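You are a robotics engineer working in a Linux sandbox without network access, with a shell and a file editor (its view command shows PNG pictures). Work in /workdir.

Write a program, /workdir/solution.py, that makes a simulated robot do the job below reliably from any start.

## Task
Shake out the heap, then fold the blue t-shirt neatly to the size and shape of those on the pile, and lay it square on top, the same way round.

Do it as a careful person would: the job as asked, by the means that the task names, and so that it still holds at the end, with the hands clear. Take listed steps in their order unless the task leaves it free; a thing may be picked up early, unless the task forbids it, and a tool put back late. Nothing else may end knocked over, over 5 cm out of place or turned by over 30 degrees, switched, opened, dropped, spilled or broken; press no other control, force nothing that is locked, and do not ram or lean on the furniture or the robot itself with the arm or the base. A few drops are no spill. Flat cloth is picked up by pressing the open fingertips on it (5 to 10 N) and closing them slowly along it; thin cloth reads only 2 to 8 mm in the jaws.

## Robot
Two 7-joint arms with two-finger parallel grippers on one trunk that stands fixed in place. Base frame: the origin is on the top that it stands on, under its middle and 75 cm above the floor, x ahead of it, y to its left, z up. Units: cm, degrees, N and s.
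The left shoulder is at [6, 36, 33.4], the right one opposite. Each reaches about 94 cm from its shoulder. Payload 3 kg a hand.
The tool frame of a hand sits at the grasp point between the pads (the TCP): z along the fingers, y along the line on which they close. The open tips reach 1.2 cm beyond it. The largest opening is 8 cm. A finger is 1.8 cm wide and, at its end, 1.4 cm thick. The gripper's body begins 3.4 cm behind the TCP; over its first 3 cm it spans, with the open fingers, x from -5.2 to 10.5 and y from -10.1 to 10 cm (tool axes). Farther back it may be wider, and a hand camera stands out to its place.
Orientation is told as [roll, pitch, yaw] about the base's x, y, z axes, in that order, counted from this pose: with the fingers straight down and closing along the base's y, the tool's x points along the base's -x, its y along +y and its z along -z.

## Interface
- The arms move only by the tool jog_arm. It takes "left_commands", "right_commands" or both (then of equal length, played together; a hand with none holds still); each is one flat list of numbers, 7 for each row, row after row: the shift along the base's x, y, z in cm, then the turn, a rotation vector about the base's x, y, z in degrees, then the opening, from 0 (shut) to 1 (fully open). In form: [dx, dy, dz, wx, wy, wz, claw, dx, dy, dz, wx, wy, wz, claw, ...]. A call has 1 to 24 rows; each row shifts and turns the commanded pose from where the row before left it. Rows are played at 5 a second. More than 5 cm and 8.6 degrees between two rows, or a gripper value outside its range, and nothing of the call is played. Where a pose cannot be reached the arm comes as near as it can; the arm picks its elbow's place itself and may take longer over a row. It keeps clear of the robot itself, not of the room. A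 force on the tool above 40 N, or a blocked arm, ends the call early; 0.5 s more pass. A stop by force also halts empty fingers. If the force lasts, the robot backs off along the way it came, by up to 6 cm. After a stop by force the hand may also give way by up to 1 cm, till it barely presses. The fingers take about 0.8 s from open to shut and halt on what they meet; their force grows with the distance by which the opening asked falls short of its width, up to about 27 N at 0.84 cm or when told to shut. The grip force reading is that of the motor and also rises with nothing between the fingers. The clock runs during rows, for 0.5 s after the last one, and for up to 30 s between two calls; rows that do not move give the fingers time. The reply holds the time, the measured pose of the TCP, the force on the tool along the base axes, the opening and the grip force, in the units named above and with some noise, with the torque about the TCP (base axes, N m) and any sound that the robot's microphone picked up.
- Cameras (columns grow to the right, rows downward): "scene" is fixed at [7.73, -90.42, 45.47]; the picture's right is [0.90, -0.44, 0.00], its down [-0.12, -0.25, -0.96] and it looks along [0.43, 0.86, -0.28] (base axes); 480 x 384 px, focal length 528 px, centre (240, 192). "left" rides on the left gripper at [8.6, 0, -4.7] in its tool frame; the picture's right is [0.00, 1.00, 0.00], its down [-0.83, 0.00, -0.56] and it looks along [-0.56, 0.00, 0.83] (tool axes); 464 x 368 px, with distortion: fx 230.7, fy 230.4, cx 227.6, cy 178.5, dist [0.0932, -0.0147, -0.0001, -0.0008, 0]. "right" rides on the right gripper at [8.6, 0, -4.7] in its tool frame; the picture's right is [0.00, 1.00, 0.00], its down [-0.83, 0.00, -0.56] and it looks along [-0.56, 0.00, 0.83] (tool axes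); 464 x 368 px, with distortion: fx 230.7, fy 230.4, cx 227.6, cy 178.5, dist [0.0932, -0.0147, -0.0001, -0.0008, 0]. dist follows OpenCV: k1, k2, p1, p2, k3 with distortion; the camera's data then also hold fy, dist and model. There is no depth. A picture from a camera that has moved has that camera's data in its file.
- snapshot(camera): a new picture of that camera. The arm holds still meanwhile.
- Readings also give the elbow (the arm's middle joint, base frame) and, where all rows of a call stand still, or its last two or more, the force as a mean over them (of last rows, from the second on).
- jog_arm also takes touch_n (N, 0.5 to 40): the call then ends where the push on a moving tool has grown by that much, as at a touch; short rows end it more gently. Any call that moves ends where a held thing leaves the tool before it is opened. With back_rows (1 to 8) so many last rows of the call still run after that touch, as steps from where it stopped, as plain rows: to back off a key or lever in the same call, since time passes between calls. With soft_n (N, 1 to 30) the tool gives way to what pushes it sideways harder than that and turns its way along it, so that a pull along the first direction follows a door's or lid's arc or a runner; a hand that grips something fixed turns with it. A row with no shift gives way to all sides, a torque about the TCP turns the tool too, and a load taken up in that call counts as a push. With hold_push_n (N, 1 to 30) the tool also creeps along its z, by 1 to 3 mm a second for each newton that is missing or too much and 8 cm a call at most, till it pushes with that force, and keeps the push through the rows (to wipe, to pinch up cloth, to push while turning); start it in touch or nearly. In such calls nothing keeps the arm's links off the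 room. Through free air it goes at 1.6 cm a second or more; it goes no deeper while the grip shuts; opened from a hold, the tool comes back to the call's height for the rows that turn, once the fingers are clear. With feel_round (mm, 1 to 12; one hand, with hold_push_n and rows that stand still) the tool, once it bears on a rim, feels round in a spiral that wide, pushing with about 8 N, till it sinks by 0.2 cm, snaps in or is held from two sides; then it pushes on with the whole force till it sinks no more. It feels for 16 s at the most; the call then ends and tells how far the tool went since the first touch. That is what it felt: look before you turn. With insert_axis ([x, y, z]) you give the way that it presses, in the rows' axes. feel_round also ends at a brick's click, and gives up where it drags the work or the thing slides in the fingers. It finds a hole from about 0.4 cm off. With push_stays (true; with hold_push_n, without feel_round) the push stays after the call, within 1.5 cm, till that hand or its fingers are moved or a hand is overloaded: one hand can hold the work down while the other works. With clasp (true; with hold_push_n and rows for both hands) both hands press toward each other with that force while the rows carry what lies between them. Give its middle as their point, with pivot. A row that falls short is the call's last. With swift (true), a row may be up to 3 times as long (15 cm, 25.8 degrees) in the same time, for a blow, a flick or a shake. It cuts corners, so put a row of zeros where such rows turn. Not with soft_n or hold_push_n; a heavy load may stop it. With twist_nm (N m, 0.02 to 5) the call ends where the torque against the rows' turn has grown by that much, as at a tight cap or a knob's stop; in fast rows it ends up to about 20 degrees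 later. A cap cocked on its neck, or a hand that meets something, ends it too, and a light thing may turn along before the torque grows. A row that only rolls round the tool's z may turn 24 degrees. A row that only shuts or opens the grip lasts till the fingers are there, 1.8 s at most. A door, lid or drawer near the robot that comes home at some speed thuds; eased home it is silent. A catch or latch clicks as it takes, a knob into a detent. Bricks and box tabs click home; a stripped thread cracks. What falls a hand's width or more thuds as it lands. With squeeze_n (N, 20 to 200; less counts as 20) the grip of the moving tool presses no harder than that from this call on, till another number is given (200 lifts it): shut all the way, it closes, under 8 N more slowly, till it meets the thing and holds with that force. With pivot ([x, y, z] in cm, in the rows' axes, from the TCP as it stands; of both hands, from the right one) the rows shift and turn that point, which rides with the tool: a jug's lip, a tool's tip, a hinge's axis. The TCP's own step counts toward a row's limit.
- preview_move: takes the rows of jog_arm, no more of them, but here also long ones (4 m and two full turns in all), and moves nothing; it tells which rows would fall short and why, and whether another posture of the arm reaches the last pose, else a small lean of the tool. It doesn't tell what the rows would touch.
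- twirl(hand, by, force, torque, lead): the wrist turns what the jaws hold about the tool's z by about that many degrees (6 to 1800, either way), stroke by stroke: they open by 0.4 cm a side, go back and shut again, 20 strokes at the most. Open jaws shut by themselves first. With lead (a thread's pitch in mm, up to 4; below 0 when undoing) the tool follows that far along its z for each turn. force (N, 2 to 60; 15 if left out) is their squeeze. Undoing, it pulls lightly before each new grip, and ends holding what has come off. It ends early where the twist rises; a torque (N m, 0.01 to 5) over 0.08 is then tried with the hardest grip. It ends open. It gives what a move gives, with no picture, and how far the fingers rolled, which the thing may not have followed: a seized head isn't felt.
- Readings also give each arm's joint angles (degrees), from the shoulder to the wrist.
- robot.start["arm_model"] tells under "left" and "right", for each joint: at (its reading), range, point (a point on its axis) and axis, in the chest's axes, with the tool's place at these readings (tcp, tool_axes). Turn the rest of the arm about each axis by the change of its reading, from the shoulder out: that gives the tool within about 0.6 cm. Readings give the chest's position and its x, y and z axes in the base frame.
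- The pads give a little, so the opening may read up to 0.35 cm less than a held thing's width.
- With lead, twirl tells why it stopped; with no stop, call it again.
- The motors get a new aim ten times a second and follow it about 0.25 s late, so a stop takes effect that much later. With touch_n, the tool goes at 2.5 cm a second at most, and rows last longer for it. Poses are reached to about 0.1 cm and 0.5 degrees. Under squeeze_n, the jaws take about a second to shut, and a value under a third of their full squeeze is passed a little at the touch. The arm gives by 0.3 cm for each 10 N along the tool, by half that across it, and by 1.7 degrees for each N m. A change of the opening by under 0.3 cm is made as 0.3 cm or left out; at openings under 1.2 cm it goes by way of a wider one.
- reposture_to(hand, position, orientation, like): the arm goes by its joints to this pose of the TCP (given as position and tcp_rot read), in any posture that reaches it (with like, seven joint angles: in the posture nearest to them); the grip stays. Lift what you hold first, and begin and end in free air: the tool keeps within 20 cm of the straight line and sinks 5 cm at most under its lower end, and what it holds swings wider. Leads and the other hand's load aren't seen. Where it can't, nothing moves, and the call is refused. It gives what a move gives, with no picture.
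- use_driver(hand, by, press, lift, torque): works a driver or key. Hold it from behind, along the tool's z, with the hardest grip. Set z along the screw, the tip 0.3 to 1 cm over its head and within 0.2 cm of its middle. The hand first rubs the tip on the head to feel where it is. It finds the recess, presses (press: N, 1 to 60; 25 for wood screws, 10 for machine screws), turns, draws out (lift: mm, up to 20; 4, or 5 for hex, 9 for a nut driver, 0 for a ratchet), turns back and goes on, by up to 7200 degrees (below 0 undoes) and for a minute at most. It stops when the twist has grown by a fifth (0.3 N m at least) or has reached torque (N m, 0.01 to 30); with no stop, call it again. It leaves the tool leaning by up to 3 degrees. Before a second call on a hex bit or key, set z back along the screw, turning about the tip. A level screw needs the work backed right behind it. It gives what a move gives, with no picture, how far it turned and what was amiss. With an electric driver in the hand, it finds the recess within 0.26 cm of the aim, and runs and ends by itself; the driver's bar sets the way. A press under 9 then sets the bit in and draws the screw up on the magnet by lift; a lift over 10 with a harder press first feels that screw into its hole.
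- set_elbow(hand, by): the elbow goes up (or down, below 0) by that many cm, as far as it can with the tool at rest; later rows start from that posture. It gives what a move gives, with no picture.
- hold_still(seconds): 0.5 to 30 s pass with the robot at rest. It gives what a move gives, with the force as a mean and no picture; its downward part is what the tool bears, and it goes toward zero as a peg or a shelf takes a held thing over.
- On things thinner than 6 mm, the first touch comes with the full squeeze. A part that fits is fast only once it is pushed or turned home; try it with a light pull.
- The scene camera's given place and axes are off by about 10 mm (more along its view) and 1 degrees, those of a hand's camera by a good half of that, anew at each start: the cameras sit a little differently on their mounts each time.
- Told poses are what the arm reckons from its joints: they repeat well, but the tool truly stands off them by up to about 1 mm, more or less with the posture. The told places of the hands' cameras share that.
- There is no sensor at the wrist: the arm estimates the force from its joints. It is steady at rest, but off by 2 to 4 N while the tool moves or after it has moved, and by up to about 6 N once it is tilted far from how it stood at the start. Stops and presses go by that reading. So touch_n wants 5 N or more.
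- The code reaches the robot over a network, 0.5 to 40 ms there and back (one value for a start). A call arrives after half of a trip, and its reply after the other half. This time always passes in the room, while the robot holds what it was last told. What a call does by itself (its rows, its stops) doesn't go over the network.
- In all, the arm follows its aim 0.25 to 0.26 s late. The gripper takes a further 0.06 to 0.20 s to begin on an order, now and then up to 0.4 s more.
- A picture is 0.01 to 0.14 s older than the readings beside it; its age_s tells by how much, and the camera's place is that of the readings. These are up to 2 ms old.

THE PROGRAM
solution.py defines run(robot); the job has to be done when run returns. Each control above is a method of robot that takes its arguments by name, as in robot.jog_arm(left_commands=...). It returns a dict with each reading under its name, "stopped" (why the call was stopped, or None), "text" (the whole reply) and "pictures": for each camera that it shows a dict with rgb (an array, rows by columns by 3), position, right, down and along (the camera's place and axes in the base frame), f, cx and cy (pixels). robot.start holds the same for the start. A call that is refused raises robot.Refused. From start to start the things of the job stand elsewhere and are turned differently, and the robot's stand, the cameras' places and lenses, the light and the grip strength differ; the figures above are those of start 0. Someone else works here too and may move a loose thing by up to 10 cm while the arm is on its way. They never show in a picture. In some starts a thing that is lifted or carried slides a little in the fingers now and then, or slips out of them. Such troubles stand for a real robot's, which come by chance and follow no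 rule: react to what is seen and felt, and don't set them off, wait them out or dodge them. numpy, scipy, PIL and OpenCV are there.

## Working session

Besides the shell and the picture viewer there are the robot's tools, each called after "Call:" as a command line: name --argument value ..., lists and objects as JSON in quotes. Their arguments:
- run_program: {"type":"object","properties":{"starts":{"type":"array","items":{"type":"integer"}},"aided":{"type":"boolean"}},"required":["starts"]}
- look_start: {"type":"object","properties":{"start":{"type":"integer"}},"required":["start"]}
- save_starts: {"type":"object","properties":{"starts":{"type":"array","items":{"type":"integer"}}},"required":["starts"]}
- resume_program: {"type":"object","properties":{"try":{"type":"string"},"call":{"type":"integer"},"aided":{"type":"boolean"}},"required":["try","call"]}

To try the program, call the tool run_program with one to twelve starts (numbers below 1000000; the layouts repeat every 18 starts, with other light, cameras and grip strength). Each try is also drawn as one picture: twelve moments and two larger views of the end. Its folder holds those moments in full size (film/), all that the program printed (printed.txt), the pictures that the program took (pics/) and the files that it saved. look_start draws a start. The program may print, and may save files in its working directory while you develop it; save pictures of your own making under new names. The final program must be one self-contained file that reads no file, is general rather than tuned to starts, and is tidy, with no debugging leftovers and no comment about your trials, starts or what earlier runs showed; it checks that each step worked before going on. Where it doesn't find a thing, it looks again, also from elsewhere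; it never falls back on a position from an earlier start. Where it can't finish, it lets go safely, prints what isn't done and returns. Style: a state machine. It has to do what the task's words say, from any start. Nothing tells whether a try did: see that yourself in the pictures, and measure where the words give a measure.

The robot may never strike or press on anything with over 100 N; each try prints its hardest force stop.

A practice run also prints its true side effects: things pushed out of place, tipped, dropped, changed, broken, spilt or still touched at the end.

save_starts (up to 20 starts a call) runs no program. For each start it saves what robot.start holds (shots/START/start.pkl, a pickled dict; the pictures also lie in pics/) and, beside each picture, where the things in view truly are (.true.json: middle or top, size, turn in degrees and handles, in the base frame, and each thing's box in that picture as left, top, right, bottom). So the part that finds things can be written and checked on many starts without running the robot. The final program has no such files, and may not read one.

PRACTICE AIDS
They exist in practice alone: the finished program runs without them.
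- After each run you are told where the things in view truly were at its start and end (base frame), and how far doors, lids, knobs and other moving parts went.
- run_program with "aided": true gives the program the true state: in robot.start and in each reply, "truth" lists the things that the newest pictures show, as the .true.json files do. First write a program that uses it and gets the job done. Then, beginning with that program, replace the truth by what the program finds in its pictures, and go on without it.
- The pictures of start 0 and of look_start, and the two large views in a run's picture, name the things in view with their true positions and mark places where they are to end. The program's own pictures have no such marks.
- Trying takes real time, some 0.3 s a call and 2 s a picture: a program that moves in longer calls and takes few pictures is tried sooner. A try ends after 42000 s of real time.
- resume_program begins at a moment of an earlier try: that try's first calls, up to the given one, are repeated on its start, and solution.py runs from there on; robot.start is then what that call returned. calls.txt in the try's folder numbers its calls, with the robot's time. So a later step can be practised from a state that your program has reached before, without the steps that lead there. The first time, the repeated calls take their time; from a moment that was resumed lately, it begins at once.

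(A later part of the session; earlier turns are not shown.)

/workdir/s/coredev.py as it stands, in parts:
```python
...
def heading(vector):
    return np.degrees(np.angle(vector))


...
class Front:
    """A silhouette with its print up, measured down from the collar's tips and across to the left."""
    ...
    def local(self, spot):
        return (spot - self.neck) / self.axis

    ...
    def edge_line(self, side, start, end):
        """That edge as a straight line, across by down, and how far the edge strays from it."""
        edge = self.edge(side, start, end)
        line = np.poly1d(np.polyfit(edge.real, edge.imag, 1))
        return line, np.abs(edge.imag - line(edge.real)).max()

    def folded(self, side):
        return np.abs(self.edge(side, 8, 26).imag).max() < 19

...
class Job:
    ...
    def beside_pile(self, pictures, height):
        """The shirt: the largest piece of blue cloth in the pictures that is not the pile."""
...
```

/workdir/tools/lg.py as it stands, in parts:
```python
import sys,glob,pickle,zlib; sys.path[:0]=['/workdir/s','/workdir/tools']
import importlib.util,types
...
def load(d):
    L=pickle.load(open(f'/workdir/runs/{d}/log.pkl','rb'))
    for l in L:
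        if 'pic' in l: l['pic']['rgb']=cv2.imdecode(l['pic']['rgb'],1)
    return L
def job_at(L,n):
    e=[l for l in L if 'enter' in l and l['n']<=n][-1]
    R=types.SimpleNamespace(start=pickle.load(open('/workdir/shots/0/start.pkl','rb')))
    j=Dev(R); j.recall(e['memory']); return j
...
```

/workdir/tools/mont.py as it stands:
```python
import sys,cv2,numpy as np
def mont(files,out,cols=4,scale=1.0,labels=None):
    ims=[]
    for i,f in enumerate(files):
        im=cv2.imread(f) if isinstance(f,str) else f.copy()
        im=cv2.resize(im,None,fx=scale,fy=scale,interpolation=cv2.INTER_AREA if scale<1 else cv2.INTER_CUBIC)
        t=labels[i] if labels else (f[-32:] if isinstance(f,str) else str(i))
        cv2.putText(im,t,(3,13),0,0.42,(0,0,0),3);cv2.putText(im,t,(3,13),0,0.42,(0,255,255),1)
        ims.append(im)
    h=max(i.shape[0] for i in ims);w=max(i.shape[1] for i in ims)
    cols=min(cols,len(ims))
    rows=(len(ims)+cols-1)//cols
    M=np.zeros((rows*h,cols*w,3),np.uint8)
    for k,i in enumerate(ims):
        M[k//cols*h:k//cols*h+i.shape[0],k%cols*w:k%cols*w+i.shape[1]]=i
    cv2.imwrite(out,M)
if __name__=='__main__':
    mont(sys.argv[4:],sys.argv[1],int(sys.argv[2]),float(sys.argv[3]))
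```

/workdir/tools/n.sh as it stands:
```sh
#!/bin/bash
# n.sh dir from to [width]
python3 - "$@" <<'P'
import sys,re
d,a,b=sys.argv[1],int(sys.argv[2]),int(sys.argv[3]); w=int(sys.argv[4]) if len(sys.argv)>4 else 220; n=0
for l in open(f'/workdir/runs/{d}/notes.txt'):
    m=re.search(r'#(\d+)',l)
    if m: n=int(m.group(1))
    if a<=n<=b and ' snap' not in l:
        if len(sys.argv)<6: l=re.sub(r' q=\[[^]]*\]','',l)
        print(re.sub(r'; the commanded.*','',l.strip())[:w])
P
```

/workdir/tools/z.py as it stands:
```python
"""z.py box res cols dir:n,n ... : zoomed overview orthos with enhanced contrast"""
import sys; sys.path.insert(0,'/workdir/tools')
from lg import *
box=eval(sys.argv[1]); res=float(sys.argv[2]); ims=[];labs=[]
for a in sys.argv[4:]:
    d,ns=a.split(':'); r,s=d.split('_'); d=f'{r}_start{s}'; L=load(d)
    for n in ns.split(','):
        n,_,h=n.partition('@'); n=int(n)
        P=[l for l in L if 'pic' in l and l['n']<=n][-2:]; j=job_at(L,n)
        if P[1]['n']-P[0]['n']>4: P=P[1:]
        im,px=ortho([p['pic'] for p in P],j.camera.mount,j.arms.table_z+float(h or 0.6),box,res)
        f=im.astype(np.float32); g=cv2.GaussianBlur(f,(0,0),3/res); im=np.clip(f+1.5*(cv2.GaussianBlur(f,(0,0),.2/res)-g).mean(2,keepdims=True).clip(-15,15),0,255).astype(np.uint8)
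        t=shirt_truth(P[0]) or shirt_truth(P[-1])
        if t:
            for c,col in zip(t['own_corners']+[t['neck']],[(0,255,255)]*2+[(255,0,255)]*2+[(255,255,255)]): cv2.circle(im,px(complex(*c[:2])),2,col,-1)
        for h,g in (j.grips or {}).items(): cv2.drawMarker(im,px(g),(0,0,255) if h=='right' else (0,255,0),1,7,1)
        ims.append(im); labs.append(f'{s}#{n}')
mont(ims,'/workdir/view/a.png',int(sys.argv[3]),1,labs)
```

View /workdir/view/a.png

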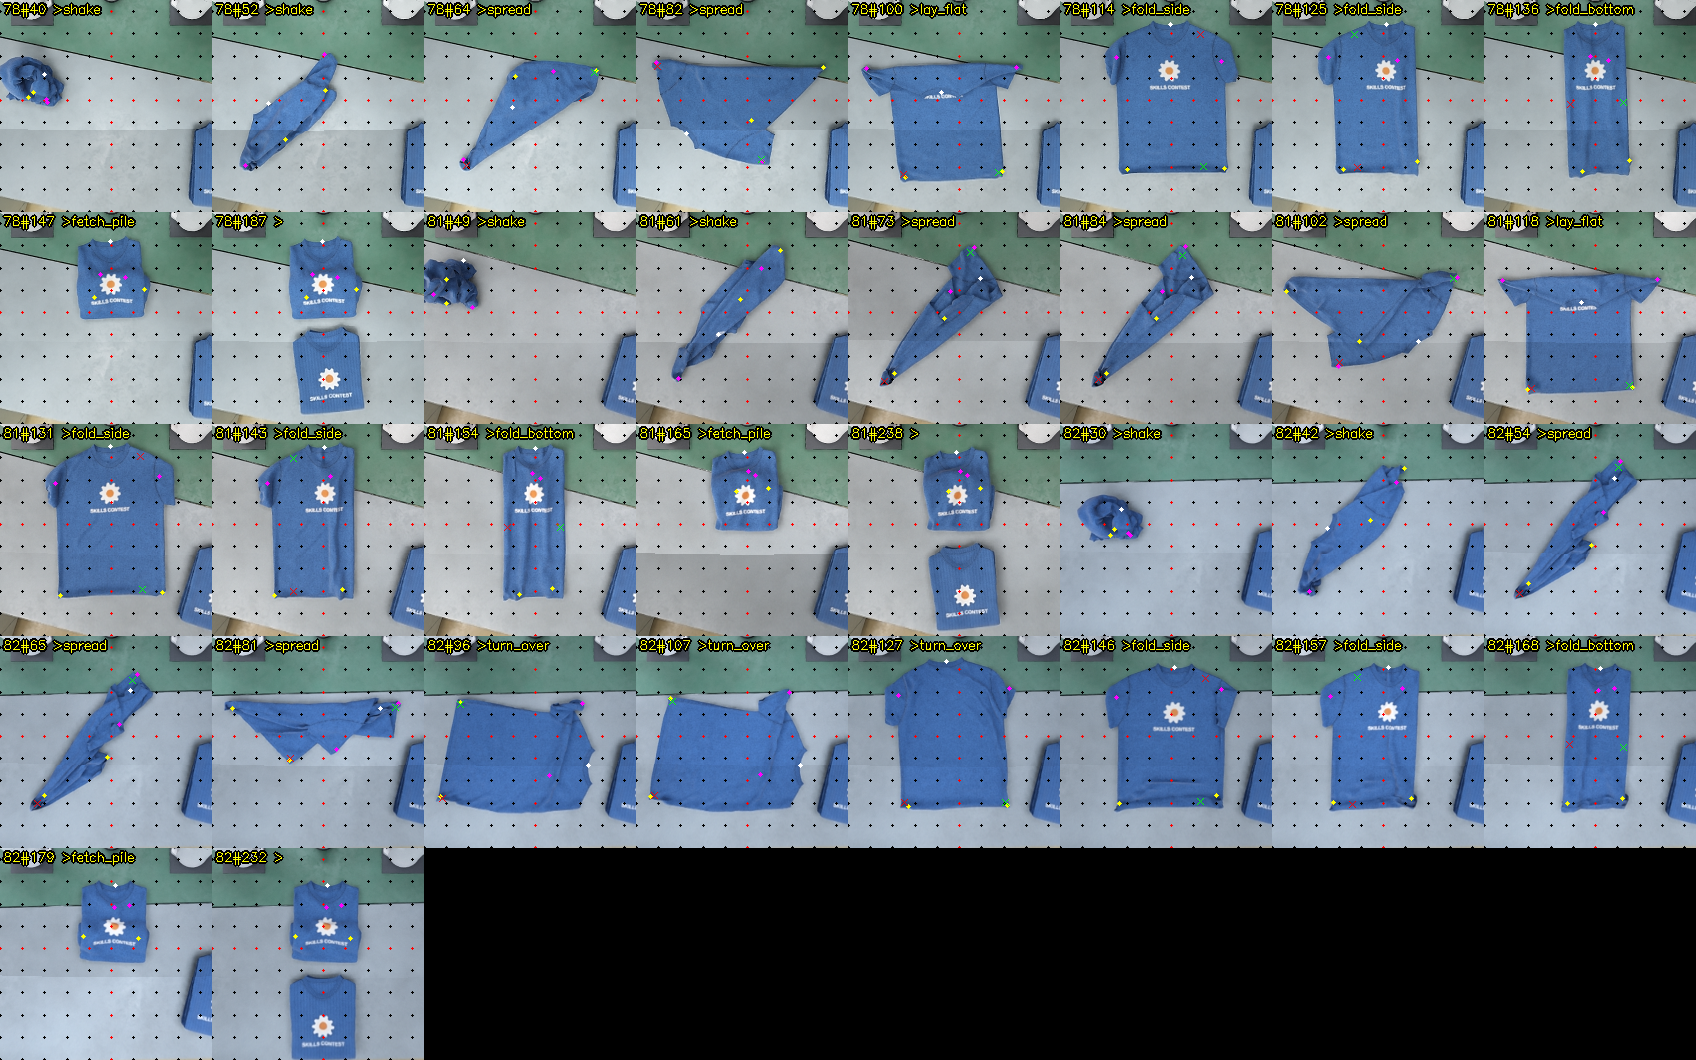

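```bash
cd /workdir && python3 tools/z.py "(10,86,-22,22)" 0.15 6 028_78:136@1,147@1.5 028_81:154@1,165@1.5 028_82:168@1,179@1.5; python3 - <<'E'
import cv2,numpy as np
a=cv2.imread('/workdir/view/a.png')
b=np.hstack([cv2.imread(f'/workdir/runs/028_start{s}/film.png')[600:1000,700:1220] for s in (78,81,82)])
c=np.hstack([cv2.imread(f'/workdir/runs/028_start{s}/film.png')[600:1000,60:580] for s in (78,81,82)])
W=a.shape[1]; pad=lambda x:np.pad(x,((0,0),(0,W-x.shape[1]),(0,0)))
cv2.imwrite('/workdir/view/a.png',np.vstack([a,pad(b),pad(c)]))
E
tools/n.sh 028_start78 187 195; tools/n.sh 028_start82 232 240; tools/n.sh 028_start81 131 137 330 q; tools/n.sh 028_start72 30 34; tools/n.sh 028_start82 54 57;  tools/n.sh 028_start82 96 99; tools/n.sh 028_start86 54 57;  tools/n.sh 028_start81 73 76
```

```text
#188 jog n=5S dt=2.9 t=282 re=2 l[48.6,12.9,12.4][0,-1,-86] F=[-1,0,-2] o=5.01 r[50.1,-11.6,12.3][0,0,94] F=[1,0,0] o=4.96
#189 jog n=3 dt=1.2 t=283 re=10 l[48.5,12.8,2.3][0,0,-86] F=[0,-1,1] o=5.01 r[50.1,-11.6,2.4][0,0,93] F=[2,0,1] o=4.96
#190 jog n=8H dt=6.9 t=290 re=151 l[48.6,12.7,1.9][0,0,-86] F=[-2,-2,8] o=0.64 r[50.2,-11.5,1.7][0,0,94] F=[2,-1,9] o=0.39
#191 jog n=19S dt=4.3 t=294 re=108 l[87.5,16.3,7.7][19,-6,-85] F=[-2,-1,-1] o=0.62 r[90.3,-8.5,7.7][-30,-6,98] F=[0,-1,0] o=0.39
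#192 jog n=4 dt=1.8 t=296 re=36 l[87.5,16.2,13.5][19,-6,-85] F=[0,-1,-1] o=4.51 r[90.2,-8.6,13.6][-30,-6,98] F=[2,-1,-2] o=4.48
STATE inspect after #192 t=296 grips={'left': (51.0, 12.4), 'right': (52.0, -11.4)} pile=[(74.0, 2.2), 6.3]
Traceback (most recent call last):
File "solution.py", line 1253, in run
try: main(job)
~~~~^^^^^
File "solution.py", line 1272, in main
job.work()
~~~~~~~~^^
File "solution.py", line 749, in work
state = self.step(state)
File "solution.py", line 1234, in step
s.robot.log.append(dict(n=s.robot.n, enter=name, memory=s.memory()))
~~~~~~~~^^
File "solution.py", line 1224, in memory
return zlib.compress(pickle.dumps(m))
~~~~~~~~~~~~^^^
_pickle.PicklingError: Can't pickle <class '<run_path>.Place'>: import of module '<run_path>' failed

END t=296 home=[(72.4, 30.6), -26.5] pile=[(74.0, 2.2), 6.3] size=(36.9, 28.2) zt=-0.25 mount=[[0.03, 0.27, 0.09, -0.26, -0.41, -0.09], [0.07, 0.02, 5.21]]
#233 jog n=5S dt=2.7 t=390 re=1 l[53.1,12.7,12.4][0,0,-92] F=[-2,0,1] o=5.00 r[52.6,-11.5,12.5][0,0,89] F=[2,2,0] o=4.98
#234 jog n=3 dt=1.2 t=391 re=9 l[53.1,12.8,2.4][0,0,-91] F=[-1,1,2] o=5.00 r[52.5,-11.5,2.4][0,0,89] F=[1,2,0] o=4.98
#235 jog n=8H dt=3.8 t=395 re=65 l[53.2,12.8,1.9][0,0,-91] F=[-1,1,8] o=0.70 r[52.6,-11.4,1.9][-1,0,89] F=[2,2,8] o=0.50
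#236 jog n=19S dt=4.8 t=400 re=86 l[93.3,12.9,9.0][37,-10,-92] F=[-3,0,0] o=0.62 r[93.2,-12.1,9.1][-38,-8,94] F=[2,2,-2] o=0.46 SHORT  reach, approached as far as the arm can: row 19 (row 19: the arm is stretched; short 
#237 jog n=3 dt=1.7 t=402 re=22 l[93.4,12.8,15.0][37,-10,-92] F=[-1,1,1] o=4.51 r[93.1,-12.1,15.2][-38,-8,94] F=[1,2,-1] o=4.47
STATE inspect after #237 t=402 grips={'left': (54.8, 12.7), 'right': (53.7, -11.8)} pile=[(78.7, -0.1), 1.7]
Traceback (most recent call last):
File "solution.py", line 1253, in run
try: main(job)
~~~~^^^^^
File "solution.py", line 1272, in main
job.work()
~~~~~~~~^^
File "solution.py", line 749, in work
state = self.step(state)
File "solution.py", line 1234, in step
s.robot.log.append(dict(n=s.robot.n, enter=name, memory=s.memory()))
~~~~~~~~^^
File "solution.py", line 1224, in memory
return zlib.compress(pickle.dumps(m))
~~~~~~~~~~~~^^^
_pickle.PicklingError: Can't pickle <class '<run_path>.Place'>: import of module '<run_path>' failed

END t=402 home=[(69.4, 47.6), -12.4] pile=[(78.7, -0.1), 1.7] size=(36.8, 28.4) zt=-0.18 mount=[[0.42, 0.66, 0.58, -0.01, 0.22, 0.02], [0.16, 0.08, 5.23]]
STATE fold_side after #131 t=211 grips={'left': (79.2, 13.9), 'right': (19.4, 13.2)} pile=[(76.8, 47.2), -15.7]
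#132 jog n=9S dt=4.3 t=216 re=3 l[79.2,13.9,11.5][0,0,-179] F=[-1,1,-1] o=3.96 q=[8,55,14,67,-13,60,-156] r[19.4,13.2,11.5][0,0,1] F=[1,-1,0] o=3.96 q=[-46,-29,123,133,41,38,46]
#133 jog n=3 dt=1.1 t=217 re=4 l[79.2,13.9,1.6][0,0,-180] F=[1,0,-1] o=3.96 q=[9,66,13,62,-15,53,-156] r[19.4,13.2,1.6][0,0,1] F=[0,0,-1] o=3.96 q=[-58,-42,139,128,57,31,35]
#134 jog n=6H dt=6.5 t=223 re=113 l[79.5,13.8,1.0][0,0,-180] F=[-2,0,7] o=0.43 q=[9,68,13,60,-15,54,-157] r[19.4,13.2,1.0][0,0,0] F=[2,0,8] o=0.40 q=[-59,-42,140,128,59,30,34]
#135 jog n=17S dt=4.7 t=228 re=83 l[80.0,12.5,1.6][0,2,-180] F=[-2,0,1] o=0.40 q=[9,68,14,59,-16,52,-155] r[18.7,11.8,2.0][0,0,0] F=[2,0,-1] o=0.40 q=[-56,-40,138,131,57,30,35] STOP stopped in row 17 (right hand): the arm was blocked (arm near the robot's body)
TROUBLE fold_side stopped in row 17 (right hand): the arm was blocked (arm near the robot's body)
STATE recover after #135 t=228 grips= pile=[(76.8, 47.2), -15.7]
#136 jog n=1 dt=0.7 t=229 re=11 l[80.0,12.4,1.6][0,1,-180] F=[-1,1,1] o=0.40 q=[10,69,14,57,-16,55,-156] r[18.7,11.8,2.0][0,0,0] F=[1,0,-1] o=0.40 q=[-57,-40,139,131,58,30,35]
#137 jog n=3 dt=1.6 t=230 re=22 l[80.0,12.4,7.6][0,1,-180] F=[0,0,1] o=4.98 q=[9,62,15,61,-16,58,-156] r[18.7,11.8,8.0][0,0,0] F=[1,1,0] o=5.05 q=[-48,-32,128,135,49,34,41]
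STATE assess after #137 t=230 grips= pile=[(76.8, 47.2), -15.7]
STATE shake after #30 t=30 grips=None pile=[(56.4, 55.9), -5.2]
#31 jog n=5S dt=3.0 t=33 re=2 l[35.0,52.0,40.0][0,0,-20] F=[-1,0,0] o=7.99 r[41.1,-31.3,12.8][0,0,60] F=[0,0,-3] o=5.02
#32 jog n=3 dt=1.1 t=34 re=7 r[41.2,-31.3,2.8][0,0,60] F=[0,1,0] o=5.02
#33 jog n=8H dt=3.7 t=38 re=79 r[41.3,-31.3,1.4][0,0,60] F=[0,1,2] o=0.53 STOP stopped in row 8 (right hand): the force on the tool passed its limit at 53 N (the readings are from after the
TROUBLE shake stopped in row 8 (right hand): the force on the tool passed its limit at 53 N (the readings are from after the stop)
STATE recover after #33 t=38 grips= pile=[(56.4, 55.9), -5.2]
#34 jog n=1 dt=0.7 t=38 re=15 r[41.4,-31.3,1.4][0,0,60] F=[0,0,2] o=0.53
STATE spread after #54 t=76 grips={'left': (24.2, 10.3), 'right': (81.3, -34.2)} pile=[(69.3, 47.7), -12.5]
#55 jog n=7S dt=3.8 t=79 re=2 l[24.2,10.4,12.2][1,4,-38] F=[-1,2,0] o=5.00 r[81.4,-34.3,12.1][0,0,142] F=[1,2,-1] o=4.98
#56 jog n=3 dt=1.9 t=81 re=14 l[24.2,10.4,2.2][1,4,-38] F=[-1,0,1] o=5.00 r[81.2,-34.1,2.2][0,0,142] F=[1,0,-1] o=4.98
#57 jog n=7H dt=6.8 t=88 re=142 l[24.2,10.3,1.7][1,4,-38] F=[-1,2,9] o=0.42 r[81.3,-34.1,1.0][0,0,142] F=[-1,0,9] o=0.00
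TROUBLE spread the right hand holds no cloth
STATE recover after #57 t=88 grips= pile=[(69.3, 47.7), -12.5]
STATE turn_over after #96 t=149 grips={'left': (35.8, -33.6), 'right': (77.8, -42.0)} pile=[(69.3, 47.7), -12.5]
#97 jog n=8S dt=4.0 t=153 re=2 l[35.8,-33.8,11.9][0,0,-11] F=[-1,2,-1] o=3.98 r[77.9,-42.1,11.9][0,0,169] F=[2,2,-1] o=3.98
#98 jog n=3 dt=1.3 t=155 re=6 l[35.8,-33.5,1.8][0,0,-11] F=[-1,0,2] o=3.98 r[77.8,-42.1,1.8][0,0,169] F=[0,2,-3] o=3.98
#99 jog n=6H dt=2.3 t=157 re=24 l[35.9,-33.7,1.3][0,0,-11] F=[-1,2,8] o=0.29 r[78.0,-42.0,1.2][0,0,169] F=[2,3,8] o=0.00
TROUBLE turn_over the right hand holds no cloth
STATE recover after #99 t=157 grips= pile=[(69.3, 47.7), -12.5]
STATE spread after #54 t=76 grips={'left': (35.8, 16.4), 'right': (80.6, -33.3)} pile=[(63.9, 56.6), 12.2]
#55 jog n=6S dt=3.0 t=78 re=2 l[35.6,16.4,11.9][0,0,-48] F=[0,0,2] o=4.99 r[80.6,-33.3,11.8][0,0,132] F=[0,0,0] o=4.99
#56 jog n=3 dt=1.1 t=80 re=6 l[35.8,16.4,1.9][0,0,-48] F=[0,2,0] o=4.99 r[80.7,-33.4,1.9][0,0,132] F=[0,0,2] o=4.99
#57 jog n=7H dt=3.3 t=83 re=40 l[35.8,16.3,1.0][0,0,-48] F=[1,1,5] o=0.43 r[80.7,-33.4,0.8][0,0,132] F=[-2,0,7] o=0.00
TROUBLE spread the right hand holds no cloth
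STATE recover after #57 t=83 grips= pile=[(63.9, 56.6), 12.2]
STATE spread after #73 t=102 grips={'left': (23.1, 5.1), 'right': (81.1, -33.8)} pile=[(76.8, 47.2), -15.7]
#74 jog n=7S dt=3.8 t=106 re=2 l[23.0,5.1,11.8][0,0,-34] F=[0,1,-2] o=5.02 r[81.1,-33.9,11.8][0,0,146] F=[1,1,-1] o=5.02
#75 jog n=3 dt=1.1 t=107 re=9 l[23.1,5.1,1.9][0,0,-34] F=[-2,0,-1] o=5.02 r[81.0,-33.8,1.9][0,0,146] F=[0,0,-1] o=5.02
#76 jog n=7H dt=6.7 t=114 re=145 l[23.1,5.0,1.0][0,0,-34] F=[1,1,10] o=0.46 r[81.1,-33.8,0.7][0,0,146] F=[-2,2,9] o=0.00
TROUBLE spread the right hand holds no cloth
STATE recover after #76 t=114 grips= pile=[(76.8, 47.2), -15.7]
```

View /workdir/view/a.png

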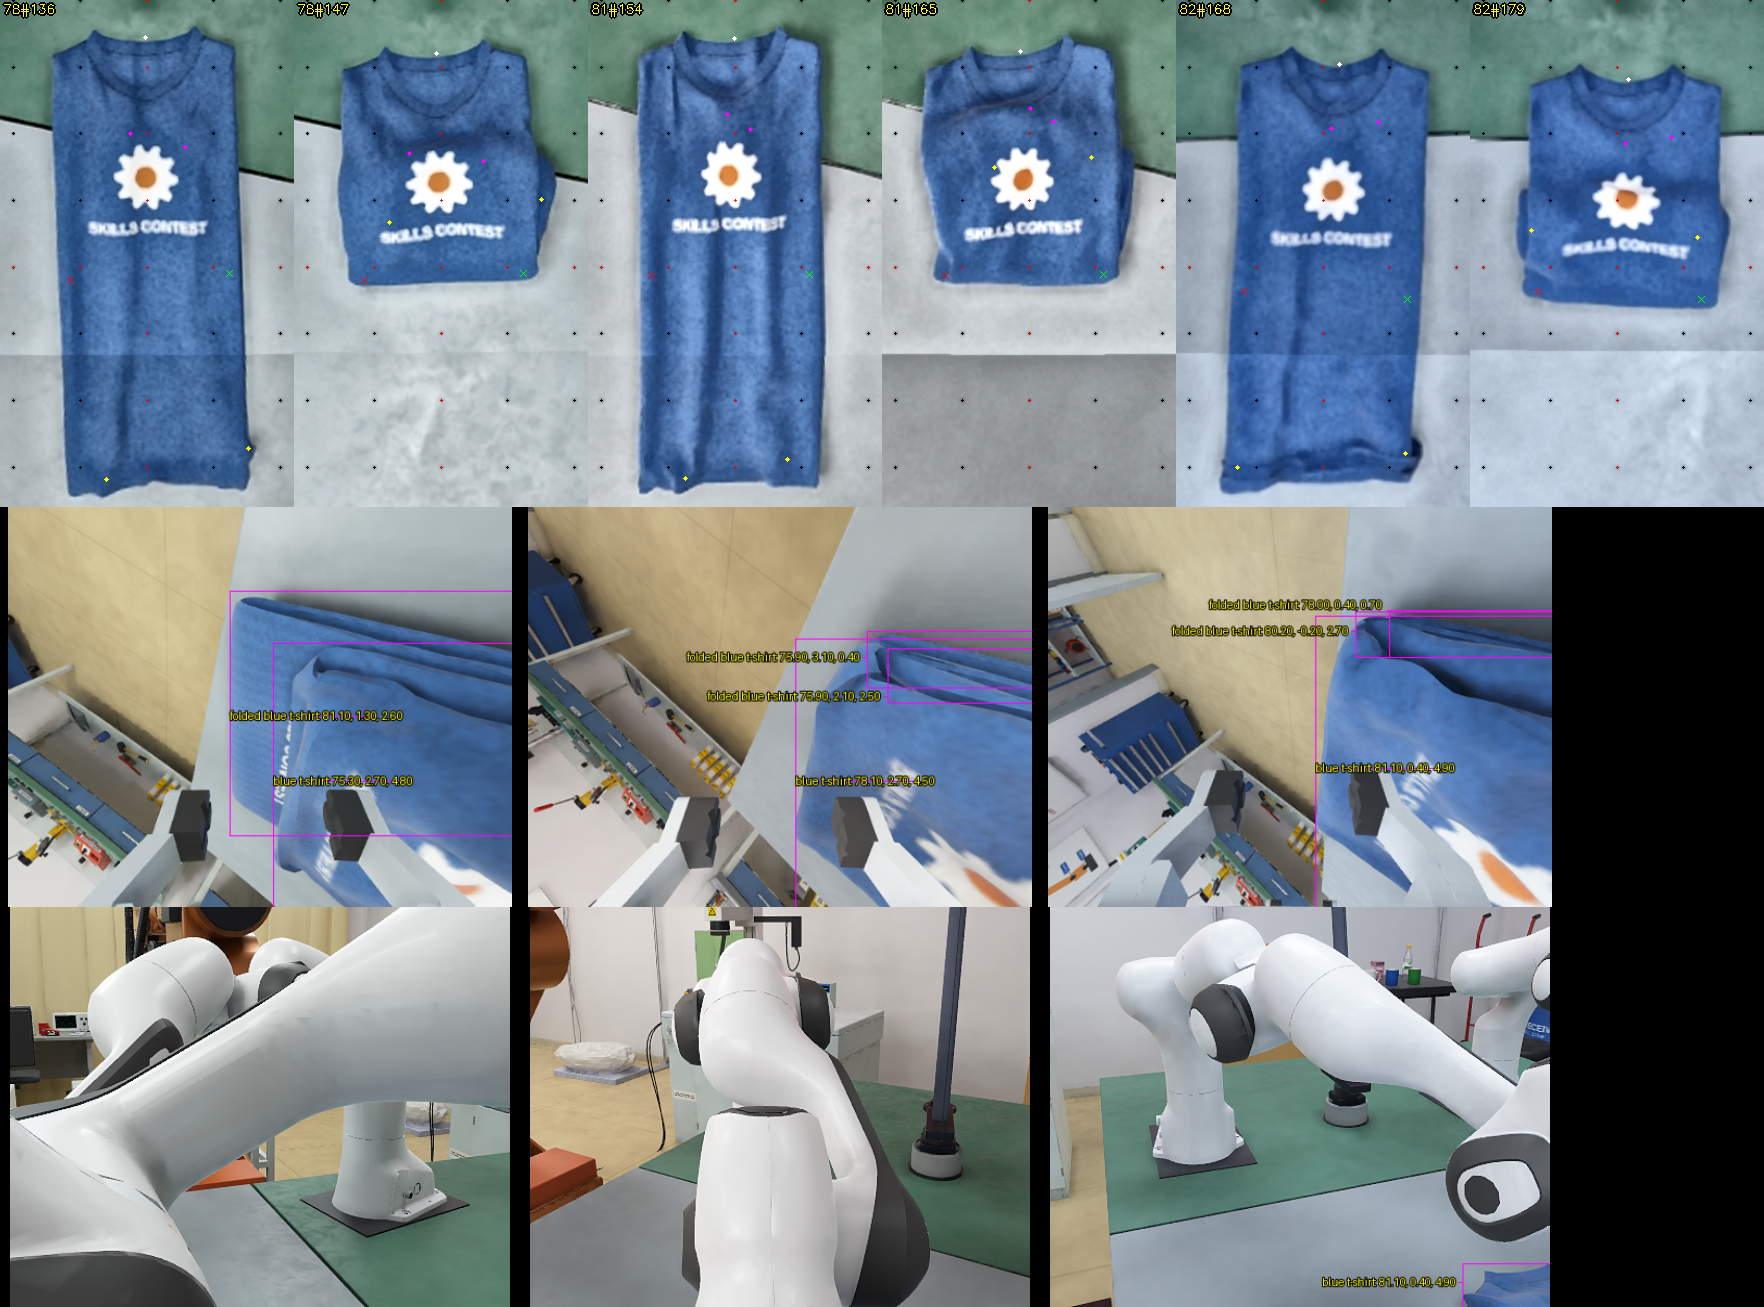

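```bash
cd /workdir && tools/n.sh 028_start81 121 131 400 q | sed -E 's/ F=\[[^]]*\]//g; s/ re=[0-9]+//'; grep -h -E " rep |REFUSED" runs/028*/notes.txt | cut -c1-200; grep -h SHORT runs/028*/notes.txt | sed -E 's/ (F|q)=\[[^]]*\]//g; s/SHORT.*\(row/ (row/' | cut -c1-210 | grep -v "r\[39\." ; cat > /tmp/a.py <<'E'
import sys; sys.path.insert(0,'/workdir/tools')
from lg import *
for s,ns in ((86,(111,123)),(78,(114,125,136)),(81,(131,143,154)),(82,(146,157,168))):
    L=load(f'028_start{s}')
    for n in ns:
        j=job_at(L,n); P=[l['pic'] for l in L if 'pic' in l and l['n']<=n][-2:]
        j.shirt=j.beside_pile(P,0.6); f=Front(j.shirt.mask,j.shirt.print)
        print(s,n,rr(j.shirt.print),'axis',rr(heading(f.axis)),'neck',rr(f.neck),'tips',rr(f.local(f.tips[0])),'emb',rr(f.local(f.emblem)),'len',rr(f.length),[(rr(l(7)),rr(l(38)),rr(l(66)),rr(st)) for l,st in (f.edge_line(sd,7 if f.folded(sd) else 38,max(40,f.length-4)) for sd in (1,-1))])
E
python3 /tmp/a.py
```

```text
#121 jog n=6H dt=6.6 t=192 l[83.2,14.9,1.1][3,-8,-41] o=0.36 q=[14,70,2,56,-1,45,-26] r[84.3,-28.7,1.0][-3,0,91] o=0.33 q=[-11,74,30,54,-35,56,-73]
#122 jog n=9S dt=3.2 t=195 l[33.9,21.9,67.8][0,1,-42] o=0.36 q=[16,-30,6,95,3,116,-20] r[33.9,-21.8,67.8][0,0,90] o=0.33 q=[-32,-39,28,94,20,121,-89]
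#123 jog n=22S dt=5.9 t=201 l[79.5,21.9,2.2][0,0,-42] o=0.36 q=[9,60,3,70,-3,49,-30] r[79.4,-21.7,2.1][0,0,90] o=0.33 q=[-141,-72,135,68,51,60,-100]
#124 jog n=3 dt=1.5 t=203 l[79.4,21.8,8.1][0,0,-42] o=3.46 q=[9,54,3,74,-3,53,-30] r[79.3,-21.7,8.1][0,0,90] o=3.53 q=[-138,-66,132,71,50,64,-100]
STATE assess after #124 t=203 grips= pile=[(76.8, 47.2), -15.7]
#125 jog n=7S dt=2.8 t=206 l[39.2,3.0,58.9][0,24,0] o=7.95 q=[25,1,12,78,16,120,43] r[39.2,-45.0,40.0][0,0,20] o=7.95 q=[-73,-57,42,142,34,87,-69]
#126 rep n=0 dt=3.1 t=209 r[39.0,-45.0,40.0][0,0,20] o=7.95 q=[-15,-40,-1,145,0,74,-35]
#129 jog n=2S dt=2.7 t=211 l[46.9,3.0,58.0][0,-4,0] o=7.95 q=[26,-5,13,89,-1,93,39] r[39.0,-45.1,40.0][0,0,20] o=7.95 q=[-15,-39,0,145,-1,75,-35]
STATE fold_side after #131 t=211 grips={'left': (79.2, 13.9), 'right': (19.4, 13.2)} pile=[(76.8, 47.2), -15.7]
  #136 rep n=0 dt=2.5 t=223 re=2 r[39.0,-45.0,40.0][0,0,20] F=[-1,-1,2] o=8.00 q=[-15,-40,-1,145,0,75,-35]
  #148 rep n=0 dt=2.3 t=249 re=2 l[35.0,52.0,40.0][0,0,-20] F=[0,0,3] o=8.00 q=[-29,-42,0,146,0,75,-49]
  #94 rep n=0 dt=2.0 t=140 re=1 l[39.0,3.0,59.0][0,24,0] F=[-2,-1,-2] o=8.01 q=[-6,1,44,78,16,120,43]
  #98 rep n=0 dt=1.9 t=144 re=2 l[47.0,3.0,58.0][0,-4,0] F=[0,-1,0] o=8.01 q=[32,-5,8,88,-2,93,39]
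  #126 rep n=0 dt=3.1 t=209 re=3 r[39.0,-45.0,40.0][0,0,20] F=[1,0,-1] o=7.95 q=[-15,-40,-1,145,0,74,-35]
  #222 rep n=0 dt=3.4 t=352 re=2 l[35.0,52.0,40.0][0,0,-20] F=[0,0,1] o=7.99 q=[-28,-42,0,146,0,75,-49]
  #227 rep n=0 dt=2.2 t=362 re=2 l[39.0,2.5,59.0][0,24,0] F=[-2,1,0] o=7.99 q=[0,2,39,77,16,120,45]
  #207 rep n=0 dt=3.6 t=359 re=2 l[35.0,52.0,40.0][0,0,-20] F=[-1,2,2] o=7.99 q=[-29,-42,0,146,0,75,-49]
  #118 rep n=0 dt=6.3 t=204 re=5 r[39.0,-45.0,40.0][0,0,20] F=[-1,-1,0] o=8.00 q=[-15,-39,0,145,0,75,-35]
  #125 rep n=0 dt=2.7 t=212 re=3 l[35.0,52.0,40.0][0,0,-20] F=[0,-1,1] o=7.97 q=[-29,-42,0,146,0,75,-49]
  #132 rep n=0 dt=2.3 t=236 re=2 l[39.0,3.0,59.0][0,24,0] F=[1,-1,2] o=7.97 q=[-5,1,42,78,16,120,43]
  #136 rep n=0 dt=1.9 t=240 re=1 l[47.0,3.0,58.0][0,-4,0] F=[1,1,2] o=7.97 q=[32,-5,7,88,-2,93,39]
  #146 rep n=0 dt=5.2 t=271 re=4 r[39.0,-45.0,40.0][0,0,20] F=[0,-1,-1] o=7.97 q=[-15,-40,-1,145,0,74,-35]
  #242 jog n=19S dt=4.5 t=384 re=74 l[89.6,16.3,8.6][25,-9,-85] o=0.63 r[92.0,-8.5,8.7][-38,-6,99] o=0.36  (row 19: the arm is stretched; short by 0.6 cm and 0.0 degrees) left joints allow a turn about the tool
  #236 jog n=19S dt=4.8 t=400 re=86 l[93.3,12.9,9.0][37,-10,-92] o=0.62 r[93.2,-12.1,9.1][-38,-8,94] o=0.46  (row 19: the arm is stretched; short by 1.1 cm and 1.0 degrees) left joints allow a turn about the to
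  #112 jog n=10S dt=5.5 t=178 re=4 l[80.0,15.4,12.7][0,1,-178] o=4.00 r[22.4,18.4,11.5][0,0,-3] o=4.00  (row 10: the arm would meet the other arm; short by 1.3 cm and 4.0 degrees) right_position: [22.35, 18.37,
86 111 [(38.7, 3.5), 0.3] axis -1.0 neck (16.1, 4.5) tips (0.0, 7.5) emb (22.6, -0.5) len 67.6 [(23.9, 23.3, 22.8, 0.3), (-25.3, -25.6, -25.9, 0.4)]
86 123 [(38.8, 5.3), -2.2] axis -2.2 neck (16.4, 6.1) tips (-0.1, 7.5) emb (22.4, 0.0) len 68.2 [(13.4, 13.2, 12.9, 0.5), (-25.5, -24.8, -24.1, 0.3)]
78 114 [(36.7, -1.1), 0.4] axis -0.1 neck (14.3, -0.8) tips (-0.1, 7.6) emb (22.4, -0.2) len 68.2 [(24.6, 25.3, 25.9, 0.2), (-24.5, -23.6, -22.8, 0.2)]
78 125 [(36.7, 1.1), -0.8] axis -0.3 neck (14.4, 1.0) tips (-0.0, 7.3) emb (22.3, 0.2) len 68.2 [(13.1, 14.3, 15.3, 0.3), (-23.9, -23.0, -22.1, 0.2)]
78 136 [(36.6, -0.2), 0.9] axis 0.9 neck (14.4, -0.5) tips (-0.2, 7.5) emb (22.2, -0.0) len 68.5 [(13.7, 14.4, 15.0, 0.8), (-14.2, -13.5, -12.8, 0.6)]
81 131 [(36.0, -0.7), 3.6] axis 1.7 neck (13.8, -0.6) tips (-0.1, 7.4) emb (22.1, -0.7) len 67.9 [(23.5, 23.2, 23.0, 0.3), (-24.9, -25.0, -25.1, 0.4)]
81 143 [(36.0, 0.7), 2.1] axis 1.6 neck (14.0, 0.2) tips (-0.2, 7.1) emb (22.1, -0.2) len 68.8 [(13.4, 12.6, 11.9, 0.4), (-24.6, -24.4, -24.1, 0.2)]
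81 154 [(36.2, -1.0), 2.0] axis 0.7 neck (14.6, -0.7) tips (-0.4, 7.2) emb (21.7, -0.5) len 67.9 [(13.7, 13.5, 13.3, 0.6), (-14.0, -14.3, -14.4, 0.4)]
82 146 [(39.3, 1.2), -0.3] axis -0.7 neck (17.6, 1.6) tips (0.0, 7.5) emb (21.7, -0.2) len 64.3 [(24.2, 23.0, 22.0, 0.2), (-25.0, -25.2, -25.4, 0.2)]
82 157 [(38.8, 1.9), 0.9] axis 0.1 neck (17.3, 2.1) tips (0.1, 6.7) emb (21.5, -0.3) len 64.6 [(13.9, 12.6, 11.4, 1.1), (-24.8, -25.5, -26.1, 0.2)]
82 168 [(38.5, 1.5), -0.7] axis -1.0 neck (17.3, 2.0) tips (0.0, 6.8) emb (21.2, -0.1) len 65.2 [(14.1, 13.3, 12.6, 0.9), (-14.5, -15.2, -15.8, 0.5)]
```

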